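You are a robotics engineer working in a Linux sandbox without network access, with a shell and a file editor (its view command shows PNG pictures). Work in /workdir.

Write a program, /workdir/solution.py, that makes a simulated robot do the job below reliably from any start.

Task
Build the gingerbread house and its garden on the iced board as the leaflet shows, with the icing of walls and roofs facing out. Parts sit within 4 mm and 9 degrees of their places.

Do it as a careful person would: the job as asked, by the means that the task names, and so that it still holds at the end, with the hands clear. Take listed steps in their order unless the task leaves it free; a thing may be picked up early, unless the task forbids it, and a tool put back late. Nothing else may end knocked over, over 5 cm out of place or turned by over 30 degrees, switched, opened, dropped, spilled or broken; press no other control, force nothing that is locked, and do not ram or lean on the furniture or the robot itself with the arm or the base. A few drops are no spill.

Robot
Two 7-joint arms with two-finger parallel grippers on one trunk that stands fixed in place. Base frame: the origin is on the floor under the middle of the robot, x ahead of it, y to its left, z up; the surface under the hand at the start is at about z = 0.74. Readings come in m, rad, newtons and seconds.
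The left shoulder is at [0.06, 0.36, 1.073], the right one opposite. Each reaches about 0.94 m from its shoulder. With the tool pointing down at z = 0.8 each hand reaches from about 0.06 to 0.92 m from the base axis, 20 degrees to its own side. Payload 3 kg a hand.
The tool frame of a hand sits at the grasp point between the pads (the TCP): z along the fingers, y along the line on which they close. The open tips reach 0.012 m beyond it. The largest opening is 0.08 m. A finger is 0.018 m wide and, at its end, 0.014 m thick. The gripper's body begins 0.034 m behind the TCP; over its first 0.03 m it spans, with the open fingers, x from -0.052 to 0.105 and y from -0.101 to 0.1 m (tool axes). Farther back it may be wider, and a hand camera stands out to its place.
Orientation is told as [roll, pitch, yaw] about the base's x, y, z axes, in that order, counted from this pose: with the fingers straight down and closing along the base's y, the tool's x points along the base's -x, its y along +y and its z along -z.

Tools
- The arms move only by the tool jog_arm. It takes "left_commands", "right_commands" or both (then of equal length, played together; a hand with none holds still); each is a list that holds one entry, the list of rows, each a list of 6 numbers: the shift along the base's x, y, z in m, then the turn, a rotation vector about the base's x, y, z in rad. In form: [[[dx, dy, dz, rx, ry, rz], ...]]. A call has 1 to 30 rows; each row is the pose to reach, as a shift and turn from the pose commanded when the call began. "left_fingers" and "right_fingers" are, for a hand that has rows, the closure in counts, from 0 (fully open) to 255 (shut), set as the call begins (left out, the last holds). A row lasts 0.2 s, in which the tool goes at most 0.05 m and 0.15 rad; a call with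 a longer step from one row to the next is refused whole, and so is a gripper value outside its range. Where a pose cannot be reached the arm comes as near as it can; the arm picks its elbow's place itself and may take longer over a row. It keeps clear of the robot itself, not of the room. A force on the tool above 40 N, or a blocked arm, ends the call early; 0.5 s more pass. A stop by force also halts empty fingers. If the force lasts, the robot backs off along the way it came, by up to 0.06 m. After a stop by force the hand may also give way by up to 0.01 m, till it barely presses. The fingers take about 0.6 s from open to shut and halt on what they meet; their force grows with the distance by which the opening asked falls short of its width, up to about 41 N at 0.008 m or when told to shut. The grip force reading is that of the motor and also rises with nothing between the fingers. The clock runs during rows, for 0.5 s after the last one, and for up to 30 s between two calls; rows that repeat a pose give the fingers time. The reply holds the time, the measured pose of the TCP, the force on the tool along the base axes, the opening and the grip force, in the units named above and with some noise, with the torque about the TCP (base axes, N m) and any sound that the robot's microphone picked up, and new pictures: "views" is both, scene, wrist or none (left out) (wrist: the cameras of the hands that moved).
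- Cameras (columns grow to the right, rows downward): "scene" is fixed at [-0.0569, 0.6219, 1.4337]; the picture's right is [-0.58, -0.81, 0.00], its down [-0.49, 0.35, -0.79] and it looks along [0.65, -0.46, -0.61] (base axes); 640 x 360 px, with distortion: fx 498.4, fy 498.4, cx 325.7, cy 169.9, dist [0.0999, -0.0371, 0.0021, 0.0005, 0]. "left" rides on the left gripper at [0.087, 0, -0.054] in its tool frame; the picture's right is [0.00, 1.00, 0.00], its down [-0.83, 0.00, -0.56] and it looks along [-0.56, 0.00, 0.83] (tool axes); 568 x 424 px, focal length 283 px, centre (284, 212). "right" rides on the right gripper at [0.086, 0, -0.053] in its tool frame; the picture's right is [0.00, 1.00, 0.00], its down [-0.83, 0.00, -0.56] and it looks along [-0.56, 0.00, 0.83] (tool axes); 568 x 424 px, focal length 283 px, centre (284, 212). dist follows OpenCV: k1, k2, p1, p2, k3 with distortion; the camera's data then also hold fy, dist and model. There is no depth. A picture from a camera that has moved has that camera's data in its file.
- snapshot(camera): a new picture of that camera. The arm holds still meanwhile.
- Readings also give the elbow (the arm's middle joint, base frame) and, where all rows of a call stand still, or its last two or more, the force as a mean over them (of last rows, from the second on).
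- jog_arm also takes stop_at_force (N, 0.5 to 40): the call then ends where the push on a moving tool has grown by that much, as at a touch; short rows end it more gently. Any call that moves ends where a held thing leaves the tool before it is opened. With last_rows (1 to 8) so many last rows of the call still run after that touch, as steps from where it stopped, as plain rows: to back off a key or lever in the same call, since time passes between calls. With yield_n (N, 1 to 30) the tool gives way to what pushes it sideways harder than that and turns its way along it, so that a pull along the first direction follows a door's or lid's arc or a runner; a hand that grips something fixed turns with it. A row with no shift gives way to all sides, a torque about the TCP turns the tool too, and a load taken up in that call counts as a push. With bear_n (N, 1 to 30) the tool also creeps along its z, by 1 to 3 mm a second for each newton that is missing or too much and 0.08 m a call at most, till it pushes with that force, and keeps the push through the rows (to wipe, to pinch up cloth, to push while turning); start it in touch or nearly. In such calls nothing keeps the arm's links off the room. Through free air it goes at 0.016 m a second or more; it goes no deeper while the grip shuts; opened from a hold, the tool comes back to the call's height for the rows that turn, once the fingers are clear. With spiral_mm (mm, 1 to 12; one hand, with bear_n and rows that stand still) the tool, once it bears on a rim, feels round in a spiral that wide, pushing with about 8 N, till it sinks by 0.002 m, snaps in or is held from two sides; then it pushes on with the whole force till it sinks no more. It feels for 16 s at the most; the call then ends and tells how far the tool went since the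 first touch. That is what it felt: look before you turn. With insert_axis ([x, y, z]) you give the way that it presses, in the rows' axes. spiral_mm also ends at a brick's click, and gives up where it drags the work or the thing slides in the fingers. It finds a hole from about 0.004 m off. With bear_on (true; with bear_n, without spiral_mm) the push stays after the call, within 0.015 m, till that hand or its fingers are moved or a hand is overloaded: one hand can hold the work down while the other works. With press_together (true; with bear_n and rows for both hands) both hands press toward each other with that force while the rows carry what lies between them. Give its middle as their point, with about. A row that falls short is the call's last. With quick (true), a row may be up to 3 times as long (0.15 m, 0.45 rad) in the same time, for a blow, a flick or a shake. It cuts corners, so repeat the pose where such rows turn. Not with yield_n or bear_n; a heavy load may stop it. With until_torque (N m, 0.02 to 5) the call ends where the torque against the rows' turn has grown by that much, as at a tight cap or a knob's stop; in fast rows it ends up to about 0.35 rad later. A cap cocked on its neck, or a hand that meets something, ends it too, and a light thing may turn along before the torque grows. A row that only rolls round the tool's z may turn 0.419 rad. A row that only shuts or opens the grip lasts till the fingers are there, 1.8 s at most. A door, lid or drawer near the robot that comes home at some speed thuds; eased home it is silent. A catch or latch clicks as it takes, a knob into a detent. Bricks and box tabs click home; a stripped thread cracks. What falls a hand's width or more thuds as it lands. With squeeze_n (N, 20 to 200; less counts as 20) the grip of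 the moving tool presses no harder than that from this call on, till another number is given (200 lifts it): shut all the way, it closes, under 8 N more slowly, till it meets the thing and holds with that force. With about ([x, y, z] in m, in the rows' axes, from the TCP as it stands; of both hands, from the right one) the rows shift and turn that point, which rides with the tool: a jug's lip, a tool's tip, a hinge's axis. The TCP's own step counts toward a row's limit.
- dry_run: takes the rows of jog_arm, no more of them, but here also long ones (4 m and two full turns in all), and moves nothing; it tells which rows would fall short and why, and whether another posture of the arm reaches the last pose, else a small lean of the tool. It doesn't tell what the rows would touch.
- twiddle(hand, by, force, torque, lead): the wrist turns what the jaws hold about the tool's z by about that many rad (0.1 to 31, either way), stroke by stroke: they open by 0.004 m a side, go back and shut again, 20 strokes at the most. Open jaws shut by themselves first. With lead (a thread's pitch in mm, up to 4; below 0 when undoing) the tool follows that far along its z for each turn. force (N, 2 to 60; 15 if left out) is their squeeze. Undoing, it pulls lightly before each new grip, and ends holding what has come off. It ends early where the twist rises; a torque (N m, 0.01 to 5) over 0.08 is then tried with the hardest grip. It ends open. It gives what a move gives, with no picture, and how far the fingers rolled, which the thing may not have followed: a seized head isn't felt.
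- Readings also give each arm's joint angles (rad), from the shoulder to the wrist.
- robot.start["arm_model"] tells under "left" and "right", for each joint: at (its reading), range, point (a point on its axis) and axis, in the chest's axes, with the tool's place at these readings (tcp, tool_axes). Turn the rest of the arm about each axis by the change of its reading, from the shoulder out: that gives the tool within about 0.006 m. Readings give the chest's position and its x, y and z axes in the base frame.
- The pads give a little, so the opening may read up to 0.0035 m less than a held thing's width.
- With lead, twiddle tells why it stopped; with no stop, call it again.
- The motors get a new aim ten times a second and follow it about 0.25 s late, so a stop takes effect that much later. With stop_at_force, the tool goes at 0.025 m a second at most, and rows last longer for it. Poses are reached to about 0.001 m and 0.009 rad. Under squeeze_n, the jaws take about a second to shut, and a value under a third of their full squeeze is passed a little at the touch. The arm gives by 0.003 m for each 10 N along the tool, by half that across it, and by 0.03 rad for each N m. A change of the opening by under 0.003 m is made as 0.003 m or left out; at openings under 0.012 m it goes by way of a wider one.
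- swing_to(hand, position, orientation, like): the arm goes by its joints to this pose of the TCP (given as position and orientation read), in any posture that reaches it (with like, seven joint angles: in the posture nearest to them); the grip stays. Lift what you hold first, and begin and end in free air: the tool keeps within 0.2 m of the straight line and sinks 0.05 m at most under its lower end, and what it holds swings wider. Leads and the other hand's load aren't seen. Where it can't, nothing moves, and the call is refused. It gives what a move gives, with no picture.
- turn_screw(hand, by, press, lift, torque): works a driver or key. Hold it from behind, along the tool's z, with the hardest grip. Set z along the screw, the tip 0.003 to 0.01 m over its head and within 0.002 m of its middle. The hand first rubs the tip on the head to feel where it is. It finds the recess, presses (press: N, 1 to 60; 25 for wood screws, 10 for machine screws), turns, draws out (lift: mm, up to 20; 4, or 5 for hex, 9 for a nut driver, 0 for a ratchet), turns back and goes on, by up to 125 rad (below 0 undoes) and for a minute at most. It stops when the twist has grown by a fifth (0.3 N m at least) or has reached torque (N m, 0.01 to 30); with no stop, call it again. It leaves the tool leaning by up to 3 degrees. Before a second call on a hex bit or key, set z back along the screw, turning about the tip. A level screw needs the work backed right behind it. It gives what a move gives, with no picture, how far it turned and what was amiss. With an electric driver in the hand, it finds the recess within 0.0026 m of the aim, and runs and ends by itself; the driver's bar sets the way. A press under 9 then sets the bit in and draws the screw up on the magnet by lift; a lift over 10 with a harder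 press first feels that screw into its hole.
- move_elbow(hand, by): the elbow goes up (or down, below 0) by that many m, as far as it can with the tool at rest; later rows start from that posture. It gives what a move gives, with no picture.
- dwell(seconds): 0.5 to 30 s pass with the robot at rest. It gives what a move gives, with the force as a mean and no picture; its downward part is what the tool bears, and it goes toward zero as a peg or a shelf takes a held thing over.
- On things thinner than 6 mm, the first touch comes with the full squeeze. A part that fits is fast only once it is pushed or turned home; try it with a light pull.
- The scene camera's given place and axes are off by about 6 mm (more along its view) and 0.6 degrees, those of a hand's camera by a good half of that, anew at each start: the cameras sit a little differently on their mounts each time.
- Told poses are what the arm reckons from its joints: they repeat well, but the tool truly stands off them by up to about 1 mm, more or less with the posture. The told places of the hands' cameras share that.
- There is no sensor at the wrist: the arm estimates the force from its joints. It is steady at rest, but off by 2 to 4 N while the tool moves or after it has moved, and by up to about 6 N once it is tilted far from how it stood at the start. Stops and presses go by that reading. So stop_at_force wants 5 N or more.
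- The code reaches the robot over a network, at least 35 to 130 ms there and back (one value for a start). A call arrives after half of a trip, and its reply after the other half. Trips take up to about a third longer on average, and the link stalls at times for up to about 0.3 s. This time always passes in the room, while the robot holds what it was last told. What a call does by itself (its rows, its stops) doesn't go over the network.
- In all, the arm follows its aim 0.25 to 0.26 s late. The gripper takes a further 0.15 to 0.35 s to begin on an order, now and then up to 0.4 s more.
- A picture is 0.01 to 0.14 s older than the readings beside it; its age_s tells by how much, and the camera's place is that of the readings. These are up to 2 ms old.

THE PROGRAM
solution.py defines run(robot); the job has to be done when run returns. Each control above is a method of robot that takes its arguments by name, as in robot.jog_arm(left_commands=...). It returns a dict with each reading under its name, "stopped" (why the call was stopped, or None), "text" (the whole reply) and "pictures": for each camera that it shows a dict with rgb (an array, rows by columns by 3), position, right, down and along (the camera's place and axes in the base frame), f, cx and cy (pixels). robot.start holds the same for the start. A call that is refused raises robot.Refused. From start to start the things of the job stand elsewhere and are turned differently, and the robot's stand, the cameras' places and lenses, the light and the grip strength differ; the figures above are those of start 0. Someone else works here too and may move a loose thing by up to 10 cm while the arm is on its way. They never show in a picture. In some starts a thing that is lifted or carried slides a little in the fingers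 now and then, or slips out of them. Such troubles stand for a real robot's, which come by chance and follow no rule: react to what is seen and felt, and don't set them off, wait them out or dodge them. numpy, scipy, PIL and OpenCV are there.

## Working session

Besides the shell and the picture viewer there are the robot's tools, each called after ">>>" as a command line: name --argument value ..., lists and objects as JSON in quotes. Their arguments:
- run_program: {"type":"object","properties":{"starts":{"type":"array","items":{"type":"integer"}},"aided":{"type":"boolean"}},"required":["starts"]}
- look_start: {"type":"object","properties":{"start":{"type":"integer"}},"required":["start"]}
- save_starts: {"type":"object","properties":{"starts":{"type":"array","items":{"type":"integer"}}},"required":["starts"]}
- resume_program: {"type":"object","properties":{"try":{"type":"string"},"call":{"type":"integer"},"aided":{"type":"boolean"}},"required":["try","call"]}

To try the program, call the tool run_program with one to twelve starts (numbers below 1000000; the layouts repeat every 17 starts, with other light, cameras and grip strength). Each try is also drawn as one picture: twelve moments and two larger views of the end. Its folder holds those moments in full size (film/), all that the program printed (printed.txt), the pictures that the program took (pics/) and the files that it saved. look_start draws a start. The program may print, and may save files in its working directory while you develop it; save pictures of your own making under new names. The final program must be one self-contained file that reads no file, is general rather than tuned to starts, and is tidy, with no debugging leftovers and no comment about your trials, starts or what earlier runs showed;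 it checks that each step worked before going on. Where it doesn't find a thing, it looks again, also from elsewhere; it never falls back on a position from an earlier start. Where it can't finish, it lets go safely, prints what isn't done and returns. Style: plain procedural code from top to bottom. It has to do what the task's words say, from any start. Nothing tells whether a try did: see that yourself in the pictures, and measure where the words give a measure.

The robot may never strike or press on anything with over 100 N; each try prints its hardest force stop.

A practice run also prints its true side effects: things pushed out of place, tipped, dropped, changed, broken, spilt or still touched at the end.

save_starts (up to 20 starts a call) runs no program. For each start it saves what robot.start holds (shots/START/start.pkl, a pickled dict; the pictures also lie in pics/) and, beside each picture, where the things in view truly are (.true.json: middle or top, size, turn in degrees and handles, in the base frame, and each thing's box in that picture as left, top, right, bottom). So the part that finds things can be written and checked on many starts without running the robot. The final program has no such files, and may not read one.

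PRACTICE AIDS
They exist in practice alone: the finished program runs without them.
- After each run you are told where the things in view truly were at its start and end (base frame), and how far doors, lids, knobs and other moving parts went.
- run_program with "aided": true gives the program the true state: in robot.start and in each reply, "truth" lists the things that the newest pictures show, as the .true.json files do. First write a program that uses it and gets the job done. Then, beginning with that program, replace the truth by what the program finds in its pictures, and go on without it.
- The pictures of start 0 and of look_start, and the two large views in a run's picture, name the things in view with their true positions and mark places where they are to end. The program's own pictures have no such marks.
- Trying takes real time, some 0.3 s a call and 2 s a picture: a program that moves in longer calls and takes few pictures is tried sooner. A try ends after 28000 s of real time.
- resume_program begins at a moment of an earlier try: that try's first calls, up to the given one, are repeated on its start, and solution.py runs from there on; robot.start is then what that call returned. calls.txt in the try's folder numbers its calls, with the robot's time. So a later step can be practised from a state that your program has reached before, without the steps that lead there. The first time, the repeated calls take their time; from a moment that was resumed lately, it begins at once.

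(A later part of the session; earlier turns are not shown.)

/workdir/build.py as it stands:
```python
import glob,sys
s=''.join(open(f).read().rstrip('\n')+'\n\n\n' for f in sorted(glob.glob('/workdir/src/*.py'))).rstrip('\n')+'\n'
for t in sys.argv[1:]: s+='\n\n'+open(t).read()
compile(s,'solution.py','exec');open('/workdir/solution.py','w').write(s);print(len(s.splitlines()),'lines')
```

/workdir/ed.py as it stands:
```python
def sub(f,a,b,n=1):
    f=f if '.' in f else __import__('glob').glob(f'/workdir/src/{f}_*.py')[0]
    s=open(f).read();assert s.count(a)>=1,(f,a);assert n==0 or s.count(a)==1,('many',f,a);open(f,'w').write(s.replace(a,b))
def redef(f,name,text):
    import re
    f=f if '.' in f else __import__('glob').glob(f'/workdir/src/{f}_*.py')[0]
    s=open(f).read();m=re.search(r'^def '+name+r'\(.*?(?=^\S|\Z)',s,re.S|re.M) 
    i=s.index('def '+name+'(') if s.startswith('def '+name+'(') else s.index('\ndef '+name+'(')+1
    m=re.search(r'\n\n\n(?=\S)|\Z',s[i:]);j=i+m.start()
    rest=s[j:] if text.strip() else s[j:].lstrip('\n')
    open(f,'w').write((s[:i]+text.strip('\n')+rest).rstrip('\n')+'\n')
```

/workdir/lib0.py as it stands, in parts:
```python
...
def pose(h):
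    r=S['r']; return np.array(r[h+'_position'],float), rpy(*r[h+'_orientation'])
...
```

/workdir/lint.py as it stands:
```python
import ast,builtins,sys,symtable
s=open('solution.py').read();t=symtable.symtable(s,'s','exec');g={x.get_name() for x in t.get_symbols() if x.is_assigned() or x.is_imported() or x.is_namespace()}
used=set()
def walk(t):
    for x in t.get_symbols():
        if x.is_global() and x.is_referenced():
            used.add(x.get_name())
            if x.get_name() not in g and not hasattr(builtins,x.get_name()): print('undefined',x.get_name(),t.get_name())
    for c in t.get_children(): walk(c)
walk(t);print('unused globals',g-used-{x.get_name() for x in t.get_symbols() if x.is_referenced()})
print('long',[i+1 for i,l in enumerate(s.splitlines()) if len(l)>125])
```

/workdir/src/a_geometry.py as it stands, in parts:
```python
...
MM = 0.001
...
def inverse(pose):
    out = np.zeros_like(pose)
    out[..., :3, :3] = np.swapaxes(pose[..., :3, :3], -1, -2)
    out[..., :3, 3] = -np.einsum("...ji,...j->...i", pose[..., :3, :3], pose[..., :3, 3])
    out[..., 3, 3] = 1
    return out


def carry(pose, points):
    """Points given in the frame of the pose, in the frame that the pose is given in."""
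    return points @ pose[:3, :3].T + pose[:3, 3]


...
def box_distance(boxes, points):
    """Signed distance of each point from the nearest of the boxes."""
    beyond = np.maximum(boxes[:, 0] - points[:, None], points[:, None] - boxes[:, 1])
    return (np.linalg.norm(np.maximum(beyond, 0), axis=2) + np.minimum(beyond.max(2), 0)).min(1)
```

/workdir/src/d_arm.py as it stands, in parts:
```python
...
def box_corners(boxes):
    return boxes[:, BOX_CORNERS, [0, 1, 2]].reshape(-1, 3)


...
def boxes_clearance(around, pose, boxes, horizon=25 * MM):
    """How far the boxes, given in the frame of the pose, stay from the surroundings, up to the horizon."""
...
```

```bash
cd /workdir && cat src/a_geometry.py | sed -n 1,290p; cat cfg.py tail_log.py
```

```text
"""Builds the gingerbread house and its garden with two arms and their hand cameras.

The program keeps a model of the table top: every part is a set of prisms with a pose. Poses come from
fitting the parts' outlines to the pictures. Grips and paths are chosen in that model, for reach and
clearance, and every move of a part is checked in new pictures. A part that has fallen is looked for,
taken up as it lies and, where needed, passed from hand to hand.

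Lengths are in metres, but the tables of shapes are in millimetres. A pose is a 4 x 4 matrix.
"""
from functools import cache
from itertools import product
from types import SimpleNamespace

import cv2
import numpy as np
from scipy import sparse
from scipy.spatial import KDTree
from scipy.spatial.transform import Rotation

MM = 0.001
DEG = np.pi / 180
HANDS = ("left", "right")
OTHER = {"left": "right", "right": "left"}
SIDE = {"left": 1, "right": -1}
UP = np.array([0.0, 0.0, 1.0])


class Trouble(Exception):
    """A step did not go as planned."""


class Blocked(Trouble):
    """A move was not made, or not finished, and nothing was touched."""


def among(thing, things):
    return any(thing is each for each in things)


# ---------------------------------------------------------------------------------------------------
# Poses
# ---------------------------------------------------------------------------------------------------

def frame(rotation=None, position=(0, 0, 0)):
    pose = np.eye(4)
    if rotation is not None:
        pose[:3, :3] = rotation
    pose[:3, 3] = position
    return pose


def shift(x=0.0, y=0.0, z=0.0):
    return frame(None, (x, y, z))


def turn(x=0.0, y=0.0, z=0.0):
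    """The pose that turns by this rotation vector."""
    return frame(Rotation.from_rotvec([x, y, z]).as_matrix())


def inverse(pose):
    out = np.zeros_like(pose)
    out[..., :3, :3] = np.swapaxes(pose[..., :3, :3], -1, -2)
    out[..., :3, 3] = -np.einsum("...ji,...j->...i", pose[..., :3, :3], pose[..., :3, 3])
    out[..., 3, 3] = 1
    return out


def carry(pose, points):
    """Points given in the frame of the pose, in the frame that the pose is given in."""
    return points @ pose[:3, :3].T + pose[:3, 3]


def unit(vectors):
    return vectors / np.maximum(np.linalg.norm(vectors, axis=-1, keepdims=True), 1e-12)


def shifted(poses, offset):
    """The poses, moved by an offset in the frame that they are given in."""
    out = np.array(poses)
    out[..., :3, 3] += offset
    return out


def rotation_vector(pose):
    return Rotation.from_matrix(pose[..., :3, :3]).as_rotvec()


def heading_of(pose):
    return np.arctan2(pose[1, 0], pose[0, 0])


def from_twist(twist):
    return frame(Rotation.from_rotvec(twist[3:]).as_matrix(), twist[:3])


def to_twist(pose):
    return np.r_[pose[:3, 3], rotation_vector(pose)]


def gap_between(a, b):
    """Distance and angle between two poses."""
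    return np.linalg.norm(a[:3, 3] - b[:3, 3]), np.linalg.norm(rotation_vector(inverse(a) @ b))


# ---------------------------------------------------------------------------------------------------
# Solids and shapes
# ---------------------------------------------------------------------------------------------------

GRID = 0.25 * MM
LYING = turn(x=90 * DEG)          # places a prism so that its y runs upward


def rectangle(x0, x1, z0, z1):
    return [(x0, z0), (x1, z0), (x1, z1), (x0, z1)]


def polygon(radius, corners, x=0.0, z=0.0):
    angles = (np.arange(corners) + 0.5) * 2 * np.pi / corners
    return list(zip(x + radius * np.cos(angles), z + radius * np.sin(angles)))


def mirrored(half):
    """A whole outline from its right half."""
    return half + [(-x, z) for x, z in half[::-1] if x != 0]


def prism(rings, y0, y1, colour="", place=np.eye(4), taper=1.0):
    """An outline in x and z (further rings are holes), drawn out from y0 to y1, where it is scaled by taper."""
    rings = [np.array(ring, float) * MM for ring in rings]
    for i, ring in enumerate(rings):
        following = np.roll(ring, -1, 0)
        if (np.sum(ring[:, 0] * following[:, 1] - ring[:, 1] * following[:, 0]) > 0) != (i == 0):
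            rings[i] = ring[::-1]
    low, high = rings[0].min(0), rings[0].max(0)
    cell = max(GRID, (high - low).max() / 1200)
    corner = low - 16 * cell
    size = np.ceil((high - low) / cell).astype(int) + 33
    filled = np.zeros(size[::-1], np.uint8)
    cv2.fillPoly(filled, [np.round((ring - corner) / cell * 16).astype(np.int32) for ring in rings], 1, shift=4)
    field = cv2.distanceTransform(1 - filled, cv2.DIST_L2, 5) - cv2.distanceTransform(filled, cv2.DIST_L2, 5)
    return dict(rings=rings, place=place, taper=taper, colour=colour, corner=corner, cell=cell,
                field=(field + filled) * cell,
                low=np.array([low[0], y0 * MM, low[1]]), high=np.array([high[0], y1 * MM, high[1]]))


def block(x0, x1, y0, y1, z0, z1, colour=""):
    return prism([rectangle(x0, x1, z0, z1)], y0, y1, colour)


def outline_distance(solid, points):
    """Signed distance of points in the prism's own frame from its outline, in x and z."""
    along = np.clip((points[..., 1] - solid["low"][1]) / (solid["high"][1] - solid["low"][1]), 0, 1)
    scale = 1 + (solid["taper"] - 1) * along
    cells = (points[..., ::2] / scale[..., None] - solid["corner"]) / solid["cell"]
    inside = np.clip(cells, 0, np.array(solid["field"].shape[::-1]) - 1)
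    index = np.rint(inside).astype(int)
    beyond = np.hypot(cells[..., 0] - inside[..., 0], cells[..., 1] - inside[..., 1]) * solid["cell"]
    return (solid["field"][index[..., 1], index[..., 0]] + beyond) * scale


def distance_from(shape, pose, points):
    """Signed distance of points from a shape at a pose."""
    nearest = np.full(points.shape[:-1], np.inf)
    for solid in shape["solids"]:
        local = carry(inverse(pose @ solid["place"]), points)
        flat = outline_distance(solid, local)
        deep = np.maximum(solid["low"][1] - local[..., 1], local[..., 1] - solid["high"][1])
        nearest = np.minimum(nearest, np.minimum(np.maximum(flat, deep), 0)
                             + np.hypot(np.maximum(flat, 0), np.maximum(deep, 0)))
    return nearest


def hides(shape, pose, eye, points, short=0.0):
    """Which points the shape hides from the eye. The last stretch of each ray, short long, is left out."""
    hidden = np.zeros(len(points), bool)
    for solid in shape["solids"]:
        to_local = inverse(pose @ solid["place"])
        start = carry(to_local, eye)
        rays = carry(to_local, points) - start
        rays[np.abs(rays) < 1e-9] = 1e-9
        a, b = (solid["low"] - start) / rays, (solid["high"] - start) / rays
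        enter = np.maximum(np.minimum(a, b).max(1), 0)
        leave = np.minimum(np.maximum(a, b).min(1), 1 - short / np.linalg.norm(rays, axis=1))
        through = np.flatnonzero((enter < leave) & ~hidden)
        if len(through):
            steps = enter[through, None] + (leave - enter)[through, None] * np.linspace(0.01, 0.99, 28)
            probes = start + rays[through, None] * steps[..., None]
            hidden[through] = (outline_distance(solid, probes) < -0.1 * MM).any(1)
    return hidden


def prism_edges(solid, spacing):
    """Points along a prism's edges, each with the edge's direction and the normals of its two faces."""
    rows = []
    axis = np.array([0.0, 1.0, 0.0])
    for ring in solid["rings"]:
        near = np.c_[ring[:, 0], np.full(len(ring), solid["low"][1]), ring[:, 1]]
        far = np.c_[ring[:, 0] * solid["taper"], np.full(len(ring), solid["high"][1]), ring[:, 1] * solid["taper"]]
        normals = unit(np.cross(far - near, np.roll(near, -1, 0) - near))
        for i in range(len(ring)):
            j = (i + 1) % len(ring)
            for a, b, other in ((near[i], near[j], -axis), (far[i], far[j], axis), (near[i], far[i], normals[i - 1])):
                count = max(1, round(np.linalg.norm(b - a) / spacing))
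                points = a + (b - a) * ((np.arange(count) + 0.5) / count)[:, None]
                rest = np.r_[unit(b - a), normals[i], other, np.linalg.norm(b - a) / count]
                rows.append(np.c_[points, np.tile(rest, (count, 1))])
    rows = np.vstack(rows)
    rotation = solid["place"][:3, :3].T
    return np.c_[carry(solid["place"], rows[:, :3]), rows[:, 3:6] @ rotation, rows[:, 6:9] @ rotation,
                 rows[:, 9:12] @ rotation, rows[:, 12]]


def prism_faces(solid):
    """A prism's faces, each as its rings of corners, its normal and its colour."""
    def lifted(ring, far):
        y, scale = (solid["high"][1], solid["taper"]) if far else (solid["low"][1], 1)
        return carry(solid["place"], np.c_[ring[:, 0] * scale, np.full(len(ring), y), ring[:, 1] * scale])

    axis = solid["place"][:3, 1]
    faces = [([lifted(ring, far) for ring in solid["rings"]], axis if far else -axis) for far in (False, True)]
    for ring in solid["rings"]:
        near, far = lifted(ring, False), lifted(ring, True)
        for i in range(len(ring)):
            quad = np.array([near[i - 1], far[i - 1], far[i], near[i]])
            faces.append(([quad], unit(np.cross(quad[1] - quad[0], quad[3] - quad[0]))))
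    return [(rings, normal, solid["colour"]) for rings, normal in faces]


def face_points(face, spacing):
    """An even spread of points on a face, each with the face's normal and the area that it stands for."""
    rings, normal, _ = face
    across = unit(rings[0][1] - rings[0][0])
    axes = np.array([across, np.cross(normal, across)])
    flat = [((ring - rings[0][0]) @ axes.T).astype(np.float32) for ring in rings]
    low, size = flat[0].min(0), np.ptp(flat[0], axis=0)
    counts = np.maximum(np.rint(size / spacing), 1)
    grid = np.stack(np.meshgrid(*[(np.arange(n) + 0.5) / n for n in counts]), -1).reshape(-1, 2) * size + low
    grid = grid[[sum(cv2.pointPolygonTest(ring, tuple(point), False) >= 0 for ring in flat) == 1 for point in grid]]
    return np.c_[rings[0][0] + grid @ axes, np.tile(np.r_[normal, np.prod(size / counts)], (len(grid), 1))]


def make_shape(solids, spacing=1.3 * MM, **extra):
    """A shape: its solids and faces, points on the edges and faces for fitting, and its skin for clearance."""
    edges = [prism_edges(solid, spacing) for solid in solids]
    faces = [face for solid in solids for face in prism_faces(solid)]
    spread = [face_points(face, 4 * spacing) for face in faces]
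    corners = np.unique(np.vstack([rings[0] for rings, _, _ in faces]).round(6), axis=0)
    skin = np.vstack([corners, np.vstack(edges)[::3, :3], np.vstack(spread)[:, :3]])
    box = np.array([corners.min(0), corners.max(0)])
    return dict(solids=solids, faces=faces, corners=corners, skin=skin, box=box, middle=box.mean(0),
                radius=np.linalg.norm(corners - box.mean(0), axis=1).max(), edges=np.vstack(edges),
                edge_colours=np.repeat([solid["colour"] for solid in solids], [len(rows) for rows in edges]),
                surface=np.vstack(spread),
                surface_colours=np.repeat([face[2] for face in faces], [len(rows) for rows in spread]), **extra)


def squashed(shape, grip, share):
    """The shape as it looks when the fingers in this grip squeeze it to that share of its width."""
    solids = []
    for solid in shape["solids"]:
        local = inverse(solid["place"]) @ grip
        line, centre = local[:3, 1], local[:3, 3]
        rings = [ring - (1 - share) * np.outer((ring - centre[::2]) @ line[::2], line[::2]) for ring in solid["rings"]]
        ends = [y - (1 - share) * (y - centre[1]) * line[1] ** 2 for y in (solid["low"][1], solid["high"][1])]
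        solids.append(prism([ring / MM for ring in rings], *np.array(ends) / MM, solid["colour"], solid["place"],
                            solid["taper"]))
    return shape | make_shape(solids)


def is_round(shape):
    return len(shape["twins"]) > 2


def box_faces(box):
    """The faces of a box that is given by its lowest and highest corner."""
    faces = []
    for axis in range(3):
        for side in (0, 1):
            picks = np.roll([[side, 0, 0], [side, 0, 1], [side, 1, 1], [side, 1, 0]], axis, 1)
            faces.append(([box[picks, [0, 1, 2]]], np.eye(3)[axis] * (2 * side - 1), ""))
    return faces


def box_distance(boxes, points):
    """Signed distance of each point from the nearest of the boxes."""
    beyond = np.maximum(boxes[:, 0] - points[:, None], points[:, None] - boxes[:, 1])
    return (np.linalg.norm(np.maximum(beyond, 0), axis=2) + np.minimum(beyond.max(2), 0)).min(1)


CAP=4500
import pickle,time,traceback,json
np.set_printoptions(suppress=True,linewidth=200,precision=2)
LOG=open('log.txt','w');CNT=[0];JOB=[None];ONLY=globals().get('ONLY',99);SAVE=globals().get('SAVE',True)
def log(*a):
    j=JOB[0];print(f"[{CNT[0]} {j.reading['t'] if j else 0:.0f}s]",*a,file=LOG,flush=True)
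def slim(v): return {k:x for k,x in v.items() if k not in('image','maps','depth','known','gains','edges')}
def state(job):
    return dict(parts=[(p['kind'],p['pose']) for p in job.parts],held={h:[i for i,p in enumerate(job.parts) if p is job.held[h]] for h in HANDS},in_hand=dict(job.in_hand),width=dict(job.width),board=job.board and job.board['pose'],table=job.table,
      leaflet=job.leaflet and job.leaflet['pose'],racks=[(f['pose'],f['shape']['box']) for f in job.fixtures[2:]],stands=list(job.stands),mount=job.mount,offset=job.offset,bias=job.bias,sag=dict(job.sag),balance=job.balance,lens=job.lens,arms=job.arms,aim=dict(job.aim),setbacks=job.setbacks,
      reading={k:v for k,v in job.reading.items() if k!='pictures'},calls=CNT[0])
def dump(name,job,views=(),**k):
    if SAVE:
        vs=[]
        for v in views:
            v=slim(v);p=dict(v['picture']);p['rgb']=cv2.imencode('.jpg',p['rgb'][...,::-1],[1,97,cv2.IMWRITE_JPEG_SAMPLING_FACTOR,cv2.IMWRITE_JPEG_SAMPLING_FACTOR_444])[1];v['picture']=p;vs.append(v)
        pickle.dump(dict(state(job),views=vs,**k),open(f'd{CNT[0]:04d}_{name}.pkl','wb'))
def tw(T): t=to_twist(T);return f"{(t[:3]*1000).round(1)}{np.degrees(t[3:]).round(1)}"
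def rel(a,b): return f"{((a[:3,3]-b[:3,3])*1000).round(1)}{np.degrees(rotation_vector(a@inverse(b))).round(1)}"
def tru(job,part,pose):
    T=[t for t in job.reading.get('truth') or [] if part['kind'].split()[-1] in t['name']]
    if not T: return ''
    c=carry(pose,part['shape']['corners']);c=(c.min(0)+c.max(0))/2;t=min(T,key=lambda t:np.linalg.norm(c-t['centre']))
    return f" TRUE{((np.array(t['centre'])-c)*1000).round(1)} yaw{t['yaw']} tilt{t['tilt']}"
def desc(h,base=None):
    T=(h.stop.pose if base is None else base)@h.grip if base is not None or hasattr(h,'stop') else h.grip
    return f"{h.hand[0]} w{h.width*1000:.0f} p{(h.grip[:3,3]*1000).round().astype(int)} z{T[:3,2].round(2)} c{h.cost:.1f}"+(f" g{h.gap*1000:.1f} s{h.stop.cost:.1f}" if hasattr(h,'gap') else '')
def wrap(name,before=None,after=None):
    f=globals()[name]
    def g(*a,**k):
        c=before(*a,**k) if before else None;t0=time.process_time()
        r=f(*a,**k)
        if after: after(r,time.process_time()-t0,*a,**k)
        return r
    globals()[name]=g
class Spy:
    def __init__(s,r): s.r=r;s.start=r.start;s.Refused=r.Refused
    def __getattr__(s,n):
        def f(**k):
            CNT[0]+=1;r=getattr(s.r,n)(**k)
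            if n=='jog_arm' and r['stopped']:
                h='left' if 'left_commands' in k else 'right';log('  STOP',h,r['stopped'][:70],'F',r[h+'_ft_force'],'at',r[h+'_position'])
            return r
        return f
GOAL=[None]
wrap('find_plan',None,lambda P,t,job,part,stops,without=():log("  try without",[p["kind"] for p in without],bool(P)) if without else (dump('plan',job,part=[i for i,p in enumerate(job.parts) if p is part][0],stops=stops),log('PLAN',part['kind'],f'{t:.0f}s',P and (desc(P.first)+' > '+(desc(P.last)+(' GOAL' if any(P.last.stop is s for s in stops) else ' REST') if P.last else 'MEET '+desc(P.taker,P.meeting)+str(P.meeting[:3,3]))))))
wrap('pushing_plan',None,lambda P,t,job,part:log('PUSH',part['kind'],f'{t:.0f}s',P and (P.hand,P.opening,tw(P.start),P.stroke*1000)))
wrap('rough_plan',None,lambda P,t,job,part:log('ROUGH',part['kind'],f'{t:.0f}s',P and desc(P.first)))
wrap('set_down',lambda job,hand:log('SETDOWN',hand))
wrap('glance_over',None,lambda r,t,job,*a:job.doubts and log('  DOUBTS',job.doubts,f'{t:.0f}s'))
wrap('put',lambda job,part,hold:GOAL.__setitem__(0,hold.stop.pose))
wrap('watch',None,lambda r,t,job,hold,*a:log('  watch',job.watching and tw(job.watching[1]@job.lens[job.watching[0]])))
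def _hb(job,hand,views): PRE[0]=shifted(tool_pose(job,hand),job.sag[hand])@job.in_hand[hand]
def _held(r,t,job,hand,views):
    p=job.held[hand];fit=TR[0];dump('held',job,views,hand=hand,fit=fit.pose,start=PRE[0])
    g=GOAL[0] if GOAL[0] is not None else fit.pose
    log(f"  held s{fit.sureness:.2f} n{fit.evidence} {TR[1]} ch",rel(fit.pose,PRE[0]),'goal',rel(fit.pose,nearest_twin(p['shape'],fit.pose,g)),tru(job,p,fit.pose))
PRE=[None];TR=[None,None,None];ALL=[]
wrap('fit_held',_hb,_held)
def _tr(r,t,job,shape,pose,*a): TR[:]=r,('stay' if r is ALL[0] else f'MOVED from {ALL[0].sureness:.2f}')+f'/{len(ALL)}',pose;LAST[0]=(r,pose)
wrap('tracked_fit',lambda *a:ALL.clear(),_tr)
LAST=[None]
wrap('judged_fit',None,lambda r,t,shape,pose,*a,**k:(LAST.__setitem__(0,(r,pose)),ALL.append(r) if len(ALL)<30 else 0))
def _tv(v,t,job,hand): VIEWS.append(v);del VIEWS[:-2]
VIEWS=[];wrap('take_view',None,_tv)
def _co(job,part,hold,tool):
    r,p=LAST[0];dump('grip',job,VIEWS[-1:],fit=r.pose,start=p,kind=part['kind']);log(f"  grip s{r.sureness:.2f} c{r.colour:.1f} n{r.evidence} {TR[1]}",rel(r.pose,p),tru(job,part,r.pose))
wrap('close_on',_co,lambda r,t,job,part,hold,tool:log('  opening',job.reading[hold.hand+'_opening'],'F',job.reading[hold.hand+'_ft_force']))
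def _cp(r,t,job,part,hand):
    dump('placed',job,VIEWS);log('  PLACED',part['kind'],f's{TR[0].sureness:.2f} n{TR[0].evidence} {TR[1]}',part['pose'] is not None and (rel(part['pose'],nearest_twin(part['shape'],part['pose'],GOAL[0]))+tru(job,part,part['pose'])))
wrap('check_placed',None,_cp)
_review=review
def review(job,part,views,doubt):
    old=part['pose'];_review(job,part,views,doubt)
    if part['pose'] is not old: log('  REVIEW',part['kind'],'lost' if part['pose'] is None else rel(part['pose'],old),f"s{LAST[0][0].sureness:.2f}")
wrap('search_near',lambda job,point,views:dump('near',job,views,point=point),lambda r,t,job,point,views:log('  NEAR',point,f'{t:.0f}s missing',[p['kind'] for p in missing_parts(job)],len(r)))
wrap('search_table',lambda job:dump('table',job,job.overview),lambda r,t,job:log('  TABLE',f'{t:.0f}s missing',[p['kind'] for p in missing_parts(job)],len(r)))
wrap('calibrate',lambda job,views,things,r:len(things)>1 and dump('calib',job,views),lambda r,t,job,views,things,re:log('  CALIB',f'{r:.2f} {t:.0f}s',tw(things[0]['pose']),[(tw(job.mount[h]),(job.offset[h]*1000).round(1),(job.bias[h]*1000).round(1)) for h in HANDS]))
wrap('search',None,lambda r,t,job,shape,*a:log('    search',[k for k in SHAPES if SHAPES[k] is shape][0],r and f"s{r.sureness:.2f} {tw(r.pose)}") if job.stands or r is None or r.sureness<.6 else None)
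_init=Trouble.__init__
def _ti(s,*a):
    _init(s,*a);log('TROUBLE',*a,LAST[0] and f"s{LAST[0][0].sureness:.2f} n{LAST[0][0].evidence}")
    if JOB[0].board: dump('trouble',JOB[0],VIEWS,fit=LAST[0] and LAST[0][0].pose)
Trouble.__init__=_ti
wrap('new_job',None,lambda job,t,robot:JOB.__setitem__(0,job))
T0=time.time()
def _wo(job,step):
    if STEPS.index(step)>=ONLY if False else [s['name'] for s in STEPS].index(step['name'])>=ONLY: raise SystemError('only')
    if time.time()-T0>globals().get('CAP',9999): log('CAP');raise SystemError('cap')
    log('STEP',step['name'])
wrap('work_on',_wo)
_run=run
def run(robot):
    t0=time.time()
    try: _run(Spy(robot))
    except SystemError: pass
    except Exception: log(traceback.format_exc());print(traceback.format_exc()[-600:])
    job=JOB[0];dump('end',job);print(f'{CNT[0]} calls {time.time()-t0:.0f}s real {time.process_time():.0f}s cpu {__import__("resource").getrusage(0).ru_maxrss>>10}MB')
    if job.board:
        for st in STEPS:
            ps=[p for p in job.parts if p['kind']==st['kind'] and p['pose'] is not None];g=job.board['pose']@st['pose']
            if ps: p=min(ps,key=lambda p:misfit(p['shape'],p['pose'],g)[0]);log('END',st['name'],rel(p['pose'],nearest_twin(p['shape'],p['pose'],g)))
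```

```bash
cd /workdir && export OMP_NUM_THREADS=1 OPENBLAS_NUM_THREADS=1 && cp -r src bak/src5 && cat > e8.py <<'E'
from ed import *
redef('a','box_distance','''def box_distance(boxes, points):
    """Signed distance of each point from the nearest of the boxes."""
    columns = np.ascontiguousarray(points.T)
    beyond = np.maximum(boxes[:, 0, :, None] - columns, columns - boxes[:, 1, :, None])
    outside = np.maximum(beyond, 0)
    return (np.sqrt(np.sum(outside * outside, 1)) + np.minimum(beyond.max(1), 0)).min(0)
''')
redef('d','boxes_clearance','''def boxes_clearance(around, pose, boxes, horizon=25 * MM):
    """How far the boxes, given in the frame of the pose, stay from the surroundings, up to the horizon."""
    local = pose[:3, :3].T @ around.points.T - (pose[:3, 3] @ pose[:3, :3])[:, None]
    beyond = np.maximum(boxes[:, 0].min(0)[:, None] - local, local - boxes[:, 1].max(0)[:, None])
    near = np.flatnonzero(beyond.max(0) < horizon + around.margins)
    corners = carry(pose, box_corners(boxes))
    gaps = [horizon, corners[:, 2].min() - around.table]
    gaps += [box_distance(slab["shape"]["box"][None], carry(inverse(slab["pose"]), corners)).min()
             - slab.get("margin", 0) for slab in around.slabs]
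    if len(near):
        gaps.append((box_distance(boxes, local[:, near].T) - around.margins[near]).min())
    return min(gaps)
''')
E
python e8.py && python build.py && time python ks.py l 25,1
```

```text
2589 lines
25 22 OK   front gable [122 177  -2] t9 l65>meet(g6) r6>meet l6>put 85s
1 14 OK   tall fir foot [45 86  3] t0 push l58>rough(g2) setdown l48>rest(g1) l6>put(g8) !the right hand was stopped on its way: o l6>put(g8) 47s
real	2m11.822s
user	2m10.272s
sys	0m0.225s
```

```bash
cd /workdir && python build.py cfg.py tail_log.py && python lint.py | tail -20 && df -h /workdir | tail -1 && du -sh runs && free -m
```

```text
2695 lines
unused globals {'CAP', 'json'}
long [367, 907, 975, 1349, 1375, 1398, 1774, 1802, 1844, 1881, 1936, 1960, 2007, 2034, 2191, 2211, 2602, 2603, 2609, 2620, 2635, 2639, 2640, 2650, 2653, 2660, 2661, 2663, 2668, 2669, 2670, 2671, 2672, 2691, 2695]
/dev/vda        252G  2.9G   79G   4% /
1.5G	runs
               total        used        free      shared  buff/cache   available
Mem:            3984         336        3529          13         343        3648
Swap:              0           0           0
```

>>> run_program --starts '[128,126,134,122,124,121]' --aided true

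```text
start 128: the program ran to its end; ended at 1571 s after 847 calls; force stops 0; side effects: none; picture: runs/019_start128/film.png
truly, at the start (base frame, m): gingerbread side wall middle [0.78, 0.445, 0.781], turned -90.0 degrees; gingerbread side wall middle [0.78, -0.045, 0.781], turned -90.0 degrees; gingerbread door gable middle [0.855, 0.445, 0.796], turned -90.0 degrees; gingerbread window gable middle [0.855, -0.045, 0.796], turned -90.0 degrees; gingerbread roof middle [0.616, 0.45, 0.75], turned 138.0 degrees; gingerbread roof middle [0.605, -0.059, 0.75], turned -53.0 degrees; gingerbread ridge middle [0.71, 0.445, 0.763], turned -90.0 degrees; gingerbread chimney middle [0.612, 0.594, 0.76], turned 60.0 degrees; gingerbread door middle [0.64, -0.21, 0.769], turned -90.0 degrees; tall fir foot middle [0.78, 0.585, 0.788], turned -90.0 degrees; tall fir tip middle [0.855, 0.585, 0.79], turned -90.0 degrees; short fir foot middle [0.78, -0.185, 0.776], turned -90.0 degrees; short fir tip middle [0.855, -0.185, 0.777], turned -90.0 degrees; gingerbread fence middle [0.71, -0.02, 0.764], turned -90.0 degrees; gingerbread fence middle [0.71, -0.13, 0.764], turned -90.0 degrees; gumdrop middle [0.632, 0.671, 0.752], turned -58.0 degrees
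truly, at the end (base frame, m): gingerbread side wall middle [0.761, 0.233, 0.791], turned 180.0 degrees; gingerbread side wall middle [0.76, 0.167, 0.791], turned 0.0 degrees; gingerbread door gable middle [0.718, 0.2, 0.814], turned -90.0 degrees; gingerbread window gable middle [0.803, 0.2, 0.814], turned 90.0 degrees; gingerbread roof middle [0.761, 0.236, 0.848], turned 90.0 degrees; gingerbread roof middle [0.761, 0.164, 0.848], turned 90.0 degrees; gingerbread ridge middle [0.76, 0.2, 0.865], turned 0.0 degrees; gingerbread chimney middle [0.759, 0.2, 0.89], turned 90.0 degrees; gingerbread door middle [0.693, 0.205, 0.779], turned -145.0 degrees; tall fir foot middle [0.76, 0.308, 0.798], turned -90.0 degrees; tall fir tip middle [0.761, 0.308, 0.808], turned 179.0 degrees; short fir foot middle [0.761, 0.092, 0.786], turned -90.0 degrees; short fir tip middle [0.76, 0.092, 0.795], turned 0.0 degrees; gingerbread fence middle [0.631, 0.293, 0.774], turned -90.0 degrees; gingerbread fence middle [0.63, 0.107, 0.774], turned -90.0 degrees; gumdrop middle [0.663, 0.169, 0.766], turned -165.0 degrees
the right hand did not get hold of the short fir tip: wrong width
The house and its garden are built.
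847 calls 1900s real 211s cpu 384MB

start 126: the program ran to its end; ended at 1667 s after 972 calls; force stops 0; side effects: none; picture: runs/019_start126/film.png
truly, at the start (base frame, m): gingerbread side wall middle [0.78, 0.345, 0.781], turned -90.0 degrees; gingerbread side wall middle [0.78, -0.145, 0.781], turned -90.0 degrees; gingerbread door gable middle [0.855, 0.345, 0.796], turned -90.0 degrees; gingerbread window gable middle [0.855, -0.145, 0.796], turned -90.0 degrees; gingerbread roof middle [0.617, 0.506, 0.75], turned 159.0 degrees; gingerbread roof middle [0.598, -0.177, 0.75], turned 124.0 degrees; gingerbread ridge middle [0.71, 0.345, 0.763], turned -90.0 degrees; gingerbread chimney middle [0.67, 0.284, 0.76], turned 76.0 degrees; gingerbread door middle [0.64, -0.31, 0.769], turned -90.0 degrees; tall fir foot middle [0.78, 0.485, 0.788], turned -90.0 degrees; tall fir tip middle [0.855, 0.485, 0.79], turned -90.0 degrees; short fir foot middle [0.78, -0.285, 0.776], turned -90.0 degrees; short fir tip middle [0.855, -0.285, 0.777], turned -90.0 degrees; gingerbread fence middle [0.71, -0.12, 0.764], turned -90.0 degrees; gingerbread fence middle [0.71, -0.23, 0.764], turned -90.0 degrees; gumdrop middle [0.595, 0.312, 0.752], turned 82.0 degrees
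truly, at the end (base frame, m): gingerbread side wall middle [0.76, 0.133, 0.791], turned -180.0 degrees; gingerbread side wall middle [0.76, 0.067, 0.791], turned 0.0 degrees; gingerbread door gable middle [0.717, 0.101, 0.814], turned -90.0 degrees; gingerbread window gable middle [0.803, 0.101, 0.814], turned 90.0 degrees; gingerbread roof middle [0.761, 0.065, 0.848], turned -90.0 degrees; gingerbread roof middle [0.76, 0.137, 0.848], turned -90.0 degrees; gingerbread ridge middle [0.761, 0.1, 0.865], turned 0.0 degrees; gingerbread chimney middle [0.761, 0.1, 0.89], turned 90.0 degrees; gingerbread door middle [0.693, 0.105, 0.779], turned 35.0 degrees; tall fir foot middle [0.76, 0.209, 0.798], turned -91.0 degrees; tall fir tip middle [0.76, 0.209, 0.808], turned -1.0 degrees; short fir foot middle [0.76, -0.007, 0.786], turned -90.0 degrees; short fir tip middle [0.761, -0.008, 0.795], turned 0.0 degrees; gingerbread fence middle [0.63, 0.193, 0.774], turned -90.0 degrees; gingerbread fence middle [0.63, 0.007, 0.774], turned -90.0 degrees; gumdrop middle [0.662, 0.129, 0.766], turned 0.0 degrees
the window gable does not go in
The house and its garden are built.
972 calls 2448s real 191s cpu 389MB

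start 134: the program ran to its end; ended at 3458 s after 1697 calls; force stops 3, the hardest at 40 N; side effects: none; picture: runs/019_start134/film.png
truly, at the start (base frame, m): gingerbread side wall middle [0.78, 0.345, 0.781], turned -90.0 degrees; gingerbread side wall middle [0.78, -0.145, 0.781], turned -90.0 degrees; gingerbread door gable middle [0.855, 0.345, 0.796], turned -90.0 degrees; gingerbread window gable middle [0.855, -0.145, 0.796], turned -90.0 degrees; gingerbread roof middle [0.607, 0.377, 0.75], turned -121.0 degrees; gingerbread roof middle [0.609, -0.163, 0.75], turned 16.0 degrees; gingerbread ridge middle [0.71, 0.345, 0.763], turned -90.0 degrees; gingerbread chimney middle [0.885, 0.222, 0.76], turned 87.0 degrees; gingerbread door middle [0.64, -0.31, 0.769], turned -90.0 degrees; tall fir foot middle [0.78, 0.485, 0.788], turned -90.0 degrees; tall fir tip middle [0.855, 0.485, 0.79], turned -90.0 degrees; short fir foot middle [0.78, -0.285, 0.776], turned -90.0 degrees; short fir tip middle [0.855, -0.285, 0.777], turned -90.0 degrees; gingerbread fence middle [0.71, -0.12, 0.764], turned -90.0 degrees; gingerbread fence middle [0.71, -0.23, 0.764], turned -90.0 degrees; gumdrop middle [0.74, 0.402, 0.752], turned -60.0 degrees
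truly, at the end (base frame, m): gingerbread side wall middle [0.76, 0.132, 0.791], turned 180.0 degrees; gingerbread side wall middle [0.76, 0.066, 0.791], turned 0.0 degrees; gingerbread door gable middle [0.717, 0.099, 0.814], turned -90.0 degrees; gingerbread window gable middle [0.803, 0.099, 0.814], turned 90.0 degrees; gingerbread roof middle [0.761, 0.135, 0.848], turned 90.0 degrees; gingerbread roof middle [0.76, 0.063, 0.848], turned -90.0 degrees; gingerbread ridge middle [0.76, 0.099, 0.865], turned 0.0 degrees; gingerbread chimney middle [0.761, 0.099, 0.89], turned 90.0 degrees; gingerbread door middle [0.693, 0.105, 0.779], turned 35.0 degrees; tall fir foot middle [0.76, 0.207, 0.798], turned -90.0 degrees; tall fir tip middle [0.76, 0.208, 0.808], turned 0.0 degrees; short fir foot middle [0.759, -0.008, 0.786], turned -90.0 degrees; short fir tip middle [0.759, -0.007, 0.795], turned -1.0 degrees; gingerbread fence middle [0.631, 0.193, 0.774], turned -90.0 degrees; gingerbread fence middle [0.63, 0.007, 0.774], turned -90.0 degrees; gumdrop middle [0.663, 0.13, 0.766], turned 46.0 degrees
the yellow gumdrop slipped out of the left hand
the yellow gumdrop slipped out of the left hand
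the yellow gumdrop is not where it was
the left hand did not get hold of the yellow gumdrop: wrong width
the yellow gumdrop slipped out of the left hand
the yellow gumdrop slipped out of the left hand
Not done: left yellow gumdrop
1697 calls 3371s real 482s cpu 496MB

start 122: the program ran to its end; ended at 3157 s after 1495 calls; force stops 0; side effects: none; picture: runs/019_start122/film.png
truly, at the start (base frame, m): gingerbread side wall middle [0.78, 0.245, 0.781], turned -90.0 degrees; gingerbread side wall middle [0.78, -0.245, 0.781], turned -90.0 degrees; gingerbread door gable middle [0.855, 0.245, 0.796], turned -90.0 degrees; gingerbread window gable middle [0.855, -0.245, 0.796], turned -90.0 degrees; gingerbread roof middle [0.579, 0.332, 0.75], turned 1.0 degrees; gingerbread roof middle [0.649, -0.55, 0.75], turned 121.0 degrees; gingerbread ridge middle [0.71, 0.245, 0.763], turned -90.0 degrees; gingerbread chimney middle [0.917, 0.288, 0.76], turned 94.0 degrees; gingerbread door middle [0.64, -0.41, 0.769], turned -90.0 degrees; tall fir foot middle [0.78, 0.385, 0.788], turned -90.0 degrees; tall fir tip middle [0.855, 0.385, 0.79], turned -90.0 degrees; short fir foot middle [0.78, -0.385, 0.776], turned -90.0 degrees; short fir tip middle [0.855, -0.385, 0.777], turned -90.0 degrees; gingerbread fence middle [0.71, -0.22, 0.764], turned -90.0 degrees; gingerbread fence middle [0.71, -0.33, 0.764], turned -90.0 degrees; gumdrop middle [0.687, 0.438, 0.752], turned 65.0 degrees
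truly, at the end (base frame, m): gingerbread side wall middle [0.761, 0.033, 0.791], turned 180.0 degrees; gingerbread side wall middle [0.76, -0.033, 0.791], turned 0.0 degrees; gingerbread door gable middle [0.717, 0.0, 0.814], turned -90.0 degrees; gingerbread window gable middle [0.803, -0.001, 0.814], turned 90.0 degrees; gingerbread roof middle [0.759, 0.036, 0.848], turned -90.0 degrees; gingerbread roof middle [0.758, -0.036, 0.848], turned -90.0 degrees; gingerbread ridge middle [0.76, 0.0, 0.865], turned 0.0 degrees; gingerbread chimney middle [0.761, 0.0, 0.89], turned 89.0 degrees; gingerbread door middle [0.601, -0.317, 0.743], turned 144.0 degrees; tall fir foot middle [0.76, 0.108, 0.798], turned -90.0 degrees; tall fir tip middle [0.76, 0.108, 0.808], turned -1.0 degrees; short fir foot middle [0.761, -0.108, 0.786], turned -90.0 degrees; short fir tip middle [0.761, -0.108, 0.795], turned -2.0 degrees; gingerbread fence middle [0.63, 0.093, 0.774], turned -90.0 degrees; gingerbread fence middle [0.631, -0.093, 0.774], turned 90.0 degrees; gumdrop middle [0.662, -0.03, 0.766], turned -110.0 degrees
Not done: door
1495 calls 3184s real 560s cpu 414MB

start 124: the program ran to its end; ended at 3205 s after 1649 calls; force stops 0; side effects: none; picture: runs/019_start124/film.png
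truly, at the start (base frame, m): gingerbread side wall middle [0.68, 0.245, 0.781], turned -90.0 degrees; gingerbread side wall middle [0.68, -0.245, 0.781], turned -90.0 degrees; gingerbread door gable middle [0.755, 0.245, 0.796], turned -90.0 degrees; gingerbread window gable middle [0.755, -0.245, 0.796], turned -90.0 degrees; gingerbread roof middle [0.492, 0.261, 0.75], turned -33.0 degrees; gingerbread roof middle [0.481, -0.249, 0.75], turned 166.0 degrees; gingerbread ridge middle [0.61, 0.245, 0.763], turned -90.0 degrees; gingerbread chimney middle [0.835, 0.345, 0.76], turned 43.0 degrees; gingerbread door middle [0.54, -0.41, 0.769], turned -90.0 degrees; tall fir foot middle [0.68, 0.385, 0.788], turned -90.0 degrees; tall fir tip middle [0.755, 0.385, 0.79], turned -90.0 degrees; short fir foot middle [0.68, -0.385, 0.776], turned -90.0 degrees; short fir tip middle [0.755, -0.385, 0.777], turned -90.0 degrees; gingerbread fence middle [0.61, -0.22, 0.764], turned -90.0 degrees; gingerbread fence middle [0.61, -0.33, 0.764], turned -90.0 degrees; gumdrop middle [0.439, 0.41, 0.752], turned -3.0 degrees
truly, at the end (base frame, m): gingerbread side wall middle [0.661, 0.032, 0.791], turned 180.0 degrees; gingerbread side wall middle [0.661, -0.034, 0.791], turned 0.0 degrees; gingerbread door gable middle [0.618, 0.0, 0.814], turned -90.0 degrees; gingerbread roof middle [0.661, 0.036, 0.848], turned -90.0 degrees; gingerbread roof middle [0.661, -0.036, 0.848], turned 91.0 degrees; gingerbread ridge middle [0.66, 0.0, 0.865], turned 0.0 degrees; gingerbread door middle [0.593, 0.004, 0.779], turned 35.0 degrees; tall fir foot middle [0.66, 0.108, 0.798], turned -90.0 degrees; tall fir tip middle [0.66, 0.108, 0.808], turned 0.0 degrees; short fir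 foot middle [0.66, -0.108, 0.786], turned -90.0 degrees; short fir tip middle [0.66, -0.108, 0.795], turned 0.0 degrees; gingerbread fence middle [0.53, 0.093, 0.774], turned -90.0 degrees; gingerbread fence middle [0.53, -0.093, 0.774], turned -90.0 degrees; gumdrop middle [0.559, -0.033, 0.769], turned 135.0 degrees; gumdrop middle [0.563, 0.03, 0.766], turned -151.0 degrees; gumdrop middle [0.527, 0.03, 0.766], turned 130.0 degrees
the chimney has not stayed where it was let go
the chimney is not where it was
the chimney is not where it was
the chimney is not where it was
the chimney is not where it was
the chimney is not where it was
the chimney is not where it was
the chimney is not where it was
the chimney is not where it was
the chimney is not where it was
the chimney is not where it was
the chimney is not where it was
the chimney is not where it was
the chimney is not where it was
the chimney is not where it was
the yellow gumdrop is not where it was
Not done: chimney
1649 calls 3084s real 443s cpu 422MB

start 121: the program ran to its end; ended at 1859 s after 1020 calls; force stops 0; side effects: none; picture: runs/019_start121/film.png
truly, at the start (base frame, m): gingerbread side wall middle [0.68, 0.345, 0.781], turned -90.0 degrees; gingerbread side wall middle [0.68, -0.145, 0.781], turned -90.0 degrees; gingerbread door gable middle [0.755, 0.345, 0.796], turned -90.0 degrees; gingerbread window gable middle [0.755, -0.145, 0.796], turned -90.0 degrees; gingerbread roof middle [0.514, 0.424, 0.75], turned -45.0 degrees; gingerbread roof middle [0.49, -0.202, 0.75], turned -125.0 degrees; gingerbread ridge middle [0.61, 0.345, 0.763], turned -90.0 degrees; gingerbread chimney middle [0.901, 0.401, 0.76], turned -15.0 degrees; gingerbread door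 middle [0.54, -0.31, 0.769], turned -90.0 degrees; tall fir foot middle [0.68, 0.485, 0.788], turned -90.0 degrees; tall fir tip middle [0.755, 0.485, 0.79], turned -90.0 degrees; short fir foot middle [0.68, -0.285, 0.776], turned -90.0 degrees; short fir tip middle [0.755, -0.285, 0.777], turned -90.0 degrees; gingerbread fence middle [0.61, -0.12, 0.764], turned -90.0 degrees; gingerbread fence middle [0.61, -0.23, 0.764], turned -90.0 degrees; gumdrop middle [0.532, 0.554, 0.752], turned -95.0 degrees
truly, at the end (base frame, m): gingerbread side wall middle [0.661, 0.133, 0.791], turned 180.0 degrees; gingerbread side wall middle [0.661, 0.067, 0.791], turned 0.0 degrees; gingerbread door gable middle [0.618, 0.101, 0.814], turned -90.0 degrees; gingerbread window gable middle [0.704, 0.1, 0.814], turned 90.0 degrees; gingerbread roof middle [0.66, 0.136, 0.848], turned -90.0 degrees; gingerbread roof middle [0.66, 0.064, 0.848], turned 90.0 degrees; gingerbread ridge middle [0.661, 0.1, 0.865], turned 0.0 degrees; gingerbread chimney middle [0.661, 0.1, 0.89], turned -90.0 degrees; gingerbread door middle [0.593, 0.105, 0.779], turned 35.0 degrees; tall fir foot middle [0.66, 0.208, 0.798], turned -90.0 degrees; tall fir tip middle [0.66, 0.209, 0.808], turned 180.0 degrees; short fir foot middle [0.66, -0.008, 0.786], turned -90.0 degrees; short fir tip middle [0.661, -0.008, 0.795], turned 0.0 degrees; gingerbread fence middle [0.53, 0.193, 0.774], turned -90.0 degrees; gingerbread fence middle [0.53, 0.007, 0.774], turned -90.0 degrees; gumdrop middle [0.562, 0.13, 0.766], turned 82.0 degrees
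the roof slipped out of the left hand
the chimney slipped out of the left hand
the tall fir tip slipped out of the left hand
the yellow gumdrop has slid too far in the right hand
The house and its garden are built.
1020 calls 2114s real 257s cpu 519MB
```

```bash
cd /workdir; cat lg.sh; grep -n "STEP\|TROUBLE\|PLAN\|PUSH\|ROUGH\|REVIEW\|NEAR\|TABLE\|search" runs/019_start122/log.txt | cut -c1-170 | sed -n 1,70p
```

```text
#!/bin/bash
# lg.sh run from to
awk -v a=${2:-0} -v b=${3:-99999} '{n=substr($1,2)+0; if(n>=a&&n<=b)print}' runs/$1/log.txt | sed -E 's/\[ +/[/g; s/ +\]/]/g; s/  +/ /g; s/stopped in row ([0-9]+) \([a-z]+ hand\): the force on the tool/r\1/; s/-0\. /0 /g; s/ yaw(-?[0-9]+)\.0/ y\1/' | cut -c1-${4:-170}
2:[71 113s]     search roof s0.52 [780.  241.1 818.3][ 125.4 -125.8   -3.8]
3:[71 113s]     search window gable s0.60 [ 855.3 -246.5  742.8][ 0.7  0.7 89.9]
4:[71 113s]     search fence s0.38 [ 646.3 -515.8  746.4][ -21.2   96.6 -119.4]
5:[71 113s]     search fence s0.50 [ 655.4 -510.4  747.9][ -25.2  110.6 -108.4]
6:[71 113s]     search chimney s0.44 [ 694.2 -505.2  756. ][ 114.    45.7 -114.5]
7:[71 113s]     search door s0.48 [ 639.9 -409.6  744.5][ -0.7   0.5 -88.6]
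8:[71 113s]   TABLE 38s missing ['door', 'roof', 'chimney', 'fence', 'fence'] 5
10:[71 113s]     search chimney s0.47 [917.5 288.3 740.4][-0.2 -0.8 93.8]
11:[71 113s]     search door s0.56 [ 640.1 -410.4  743.6][ -0.9  -0.5 -88.8]
12:[71 113s]   TABLE 6s missing ['chimney'] 1
13:[100 206s]   NEAR [0.92 0.29 0.76] 3s missing [] 0
14:[100 206s] STEP left wall
15:[100 206s] PLAN side wall 3s l w6 p[34  0 61] z[ 0.    0.26 -0.97] c0.5 g8.0 s0.0 > l w6 p[34  0 61] z[ 0.26 -0.   -0.97] c0.5 g8.0 s0.0 GOAL
23:[130 263s] STEP right wall
24:[130 263s] PLAN side wall 2s r w6 p[-34   0  61] z[ 0.   -0.26 -0.97] c0.5 g8.0 s0.0 > r w6 p[-34   0  61] z[ 0.26 -0.   -0.97] c0.5 g8.0 s0.0 GOAL
32:[159 311s] STEP rear gable
33:[159 311s] PLAN window gable 2s r w6 p[ 2  0 84] z[ 0.14 -0.5  -0.86] c1.4 g8.0 s1.1 > r w6 p[ 2  0 84] z[-0.    0.5  -0.87] c1.7 g8.0 s0.0 GOAL
41:[189 370s] STEP front gable
42:[189 370s] PLAN door gable 3s l w6 p[ 1  0 84] z[-0.   -0.26 -0.97] c0.4 g8.0 s0.0 > l w6 p[ 1  0 84] z[-0.   -0.26 -0.97] c0.5 g8.0 s0.0 GOAL
50:[218 429s] STEP door
51:[218 429s] PLAN door 3s None
57:[218 429s] ROUGH door 2s r w26 p[ 0  2 25] z[-0.12  0.01 -0.99] c0.2 g6.0 s0.0
61:[272 562s]   REVIEW red gumdrop [-1.   1.2  0. ][ 0. -0. -0.] s0.94
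62:[272 562s]   REVIEW fence [-1.5 -0.3 -0. ][-0.  0.  0.] s0.80
63:[272 562s]     search door s0.87 [ 600.2 -314.8  744.3][-60.9  86.  -87.9]
64:[272 562s]   NEAR [ 0.62 -0.32  0.76] 3s missing [] 0
65:[272 562s] STEP door
66:[272 562s] PLAN door 2s None
72:[272 562s] ROUGH door 1s r w26 p[  0 -10  22] z[-0.07  0.05 -1.  ] c2.0 g1.6 s0.0
76:[321 686s]     search door s0.82 [ 602.  -279.9  743.9][-52.4 -88.6  91.7]
77:[321 686s]   NEAR [ 0.58 -0.29  0.76] 2s missing [] 0
78:[321 686s] STEP door
79:[321 686s] PLAN door 1s None
85:[321 686s] ROUGH door 1s r w25 p[  0 -12  40] z[-0.3  -0.15 -0.94] c1.8 g1.6 s0.0
89:[368 791s]     search door s0.85 [ 633.2 -323.1  743.8][-83.4 -38.   44.1]
90:[368 791s]   NEAR [ 0.61 -0.31  0.76] 2s missing [] 0
91:[368 791s] STEP door
92:[368 791s] PLAN door 1s None
98:[368 791s] ROUGH door 1s r w25 p[  0 -13  29] z[-0.35  0.29 -0.89] c1.9 g1.6 s0.0
102:[414 894s]     search door s0.84 [ 623.1 -314.3  744.1][-66.9 -71.3  74.9]
103:[414 894s]   NEAR [ 0.6  -0.32  0.76] 2s missing [] 0
104:[414 894s] STEP door
105:[414 894s] PLAN door 1s None
111:[414 894s] ROUGH door 1s r w26 p[  0 -11  17] z[-0.13 -0.02 -0.99] c2.0 g1.6 s0.0
115:[461 997s]     search door s0.88 [ 585.2 -309.5  744.3][-88.7  -8.7  10.6]
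116:[461 997s]   NEAR [ 0.58 -0.29  0.76] 2s missing [] 0
117:[461 997s] STEP door
118:[461 997s] PLAN door 1s None
124:[461 997s] ROUGH door 1s r w50 p[ -4 -11  25] z[-0.12 -0.02 -0.99] c1.9 g1.6 s0.0
129:[508 1104s]     search door s0.82 [ 566.9 -335.1  744.3][-77.5  55.1 -55.3]
130:[508 1104s]   NEAR [ 0.59 -0.33  0.76] 2s missing [] 0
131:[508 1104s] STEP door
132:[508 1104s] PLAN door 1s None
138:[508 1104s] ROUGH door 1s r w50 p[ -1 -11  24] z[-0.08  0.16 -0.98] c2.0 g1.6 s0.0
143:[556 1206s]     search door s0.83 [ 606.2 -335.4  744. ][ 16.9 119.9 122.2]
144:[556 1206s]   NEAR [ 0.61 -0.31  0.76] 2s missing [] 0
145:[556 1206s] STEP door
146:[556 1206s] PLAN door 1s None
152:[556 1206s] ROUGH door 1s r w52 p[ 8 -9 25] z[-0.04 -0.   -1.  ] c1.8 g1.6 s0.0
156:[605 1317s]     search door s0.84 [ 609.9 -293.4  743.9][-44.6 -95.6  98.5]
157:[605 1317s]   NEAR [ 0.59 -0.31  0.76] 2s missing [] 0
158:[605 1317s] STEP door
159:[605 1317s] PLAN door 1s None
165:[605 1317s] ROUGH door 1s r w51 p[ -1 -10  22] z[-0.06  0.03 -1.  ] c2.0 g1.6 s0.0
169:[654 1433s]     search door s0.90 [ 579.7 -343.8  744.2][-89.    7.9  -7.2]
170:[654 1433s]   NEAR [ 0.59 -0.32  0.76] 2s missing [] 0
171:[654 1433s] STEP door
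172:[654 1433s] PLAN door 11s None
178:[654 1433s] ROUGH door 1s r w51 p[  3 -11  25] z[-0.15 -0.   -0.99] c1.9 g1.6 s0.0
183:[702 1558s]     search door s0.86 [ 590.1 -339.9  744. ][-88.6  -6.9   7.1]
```

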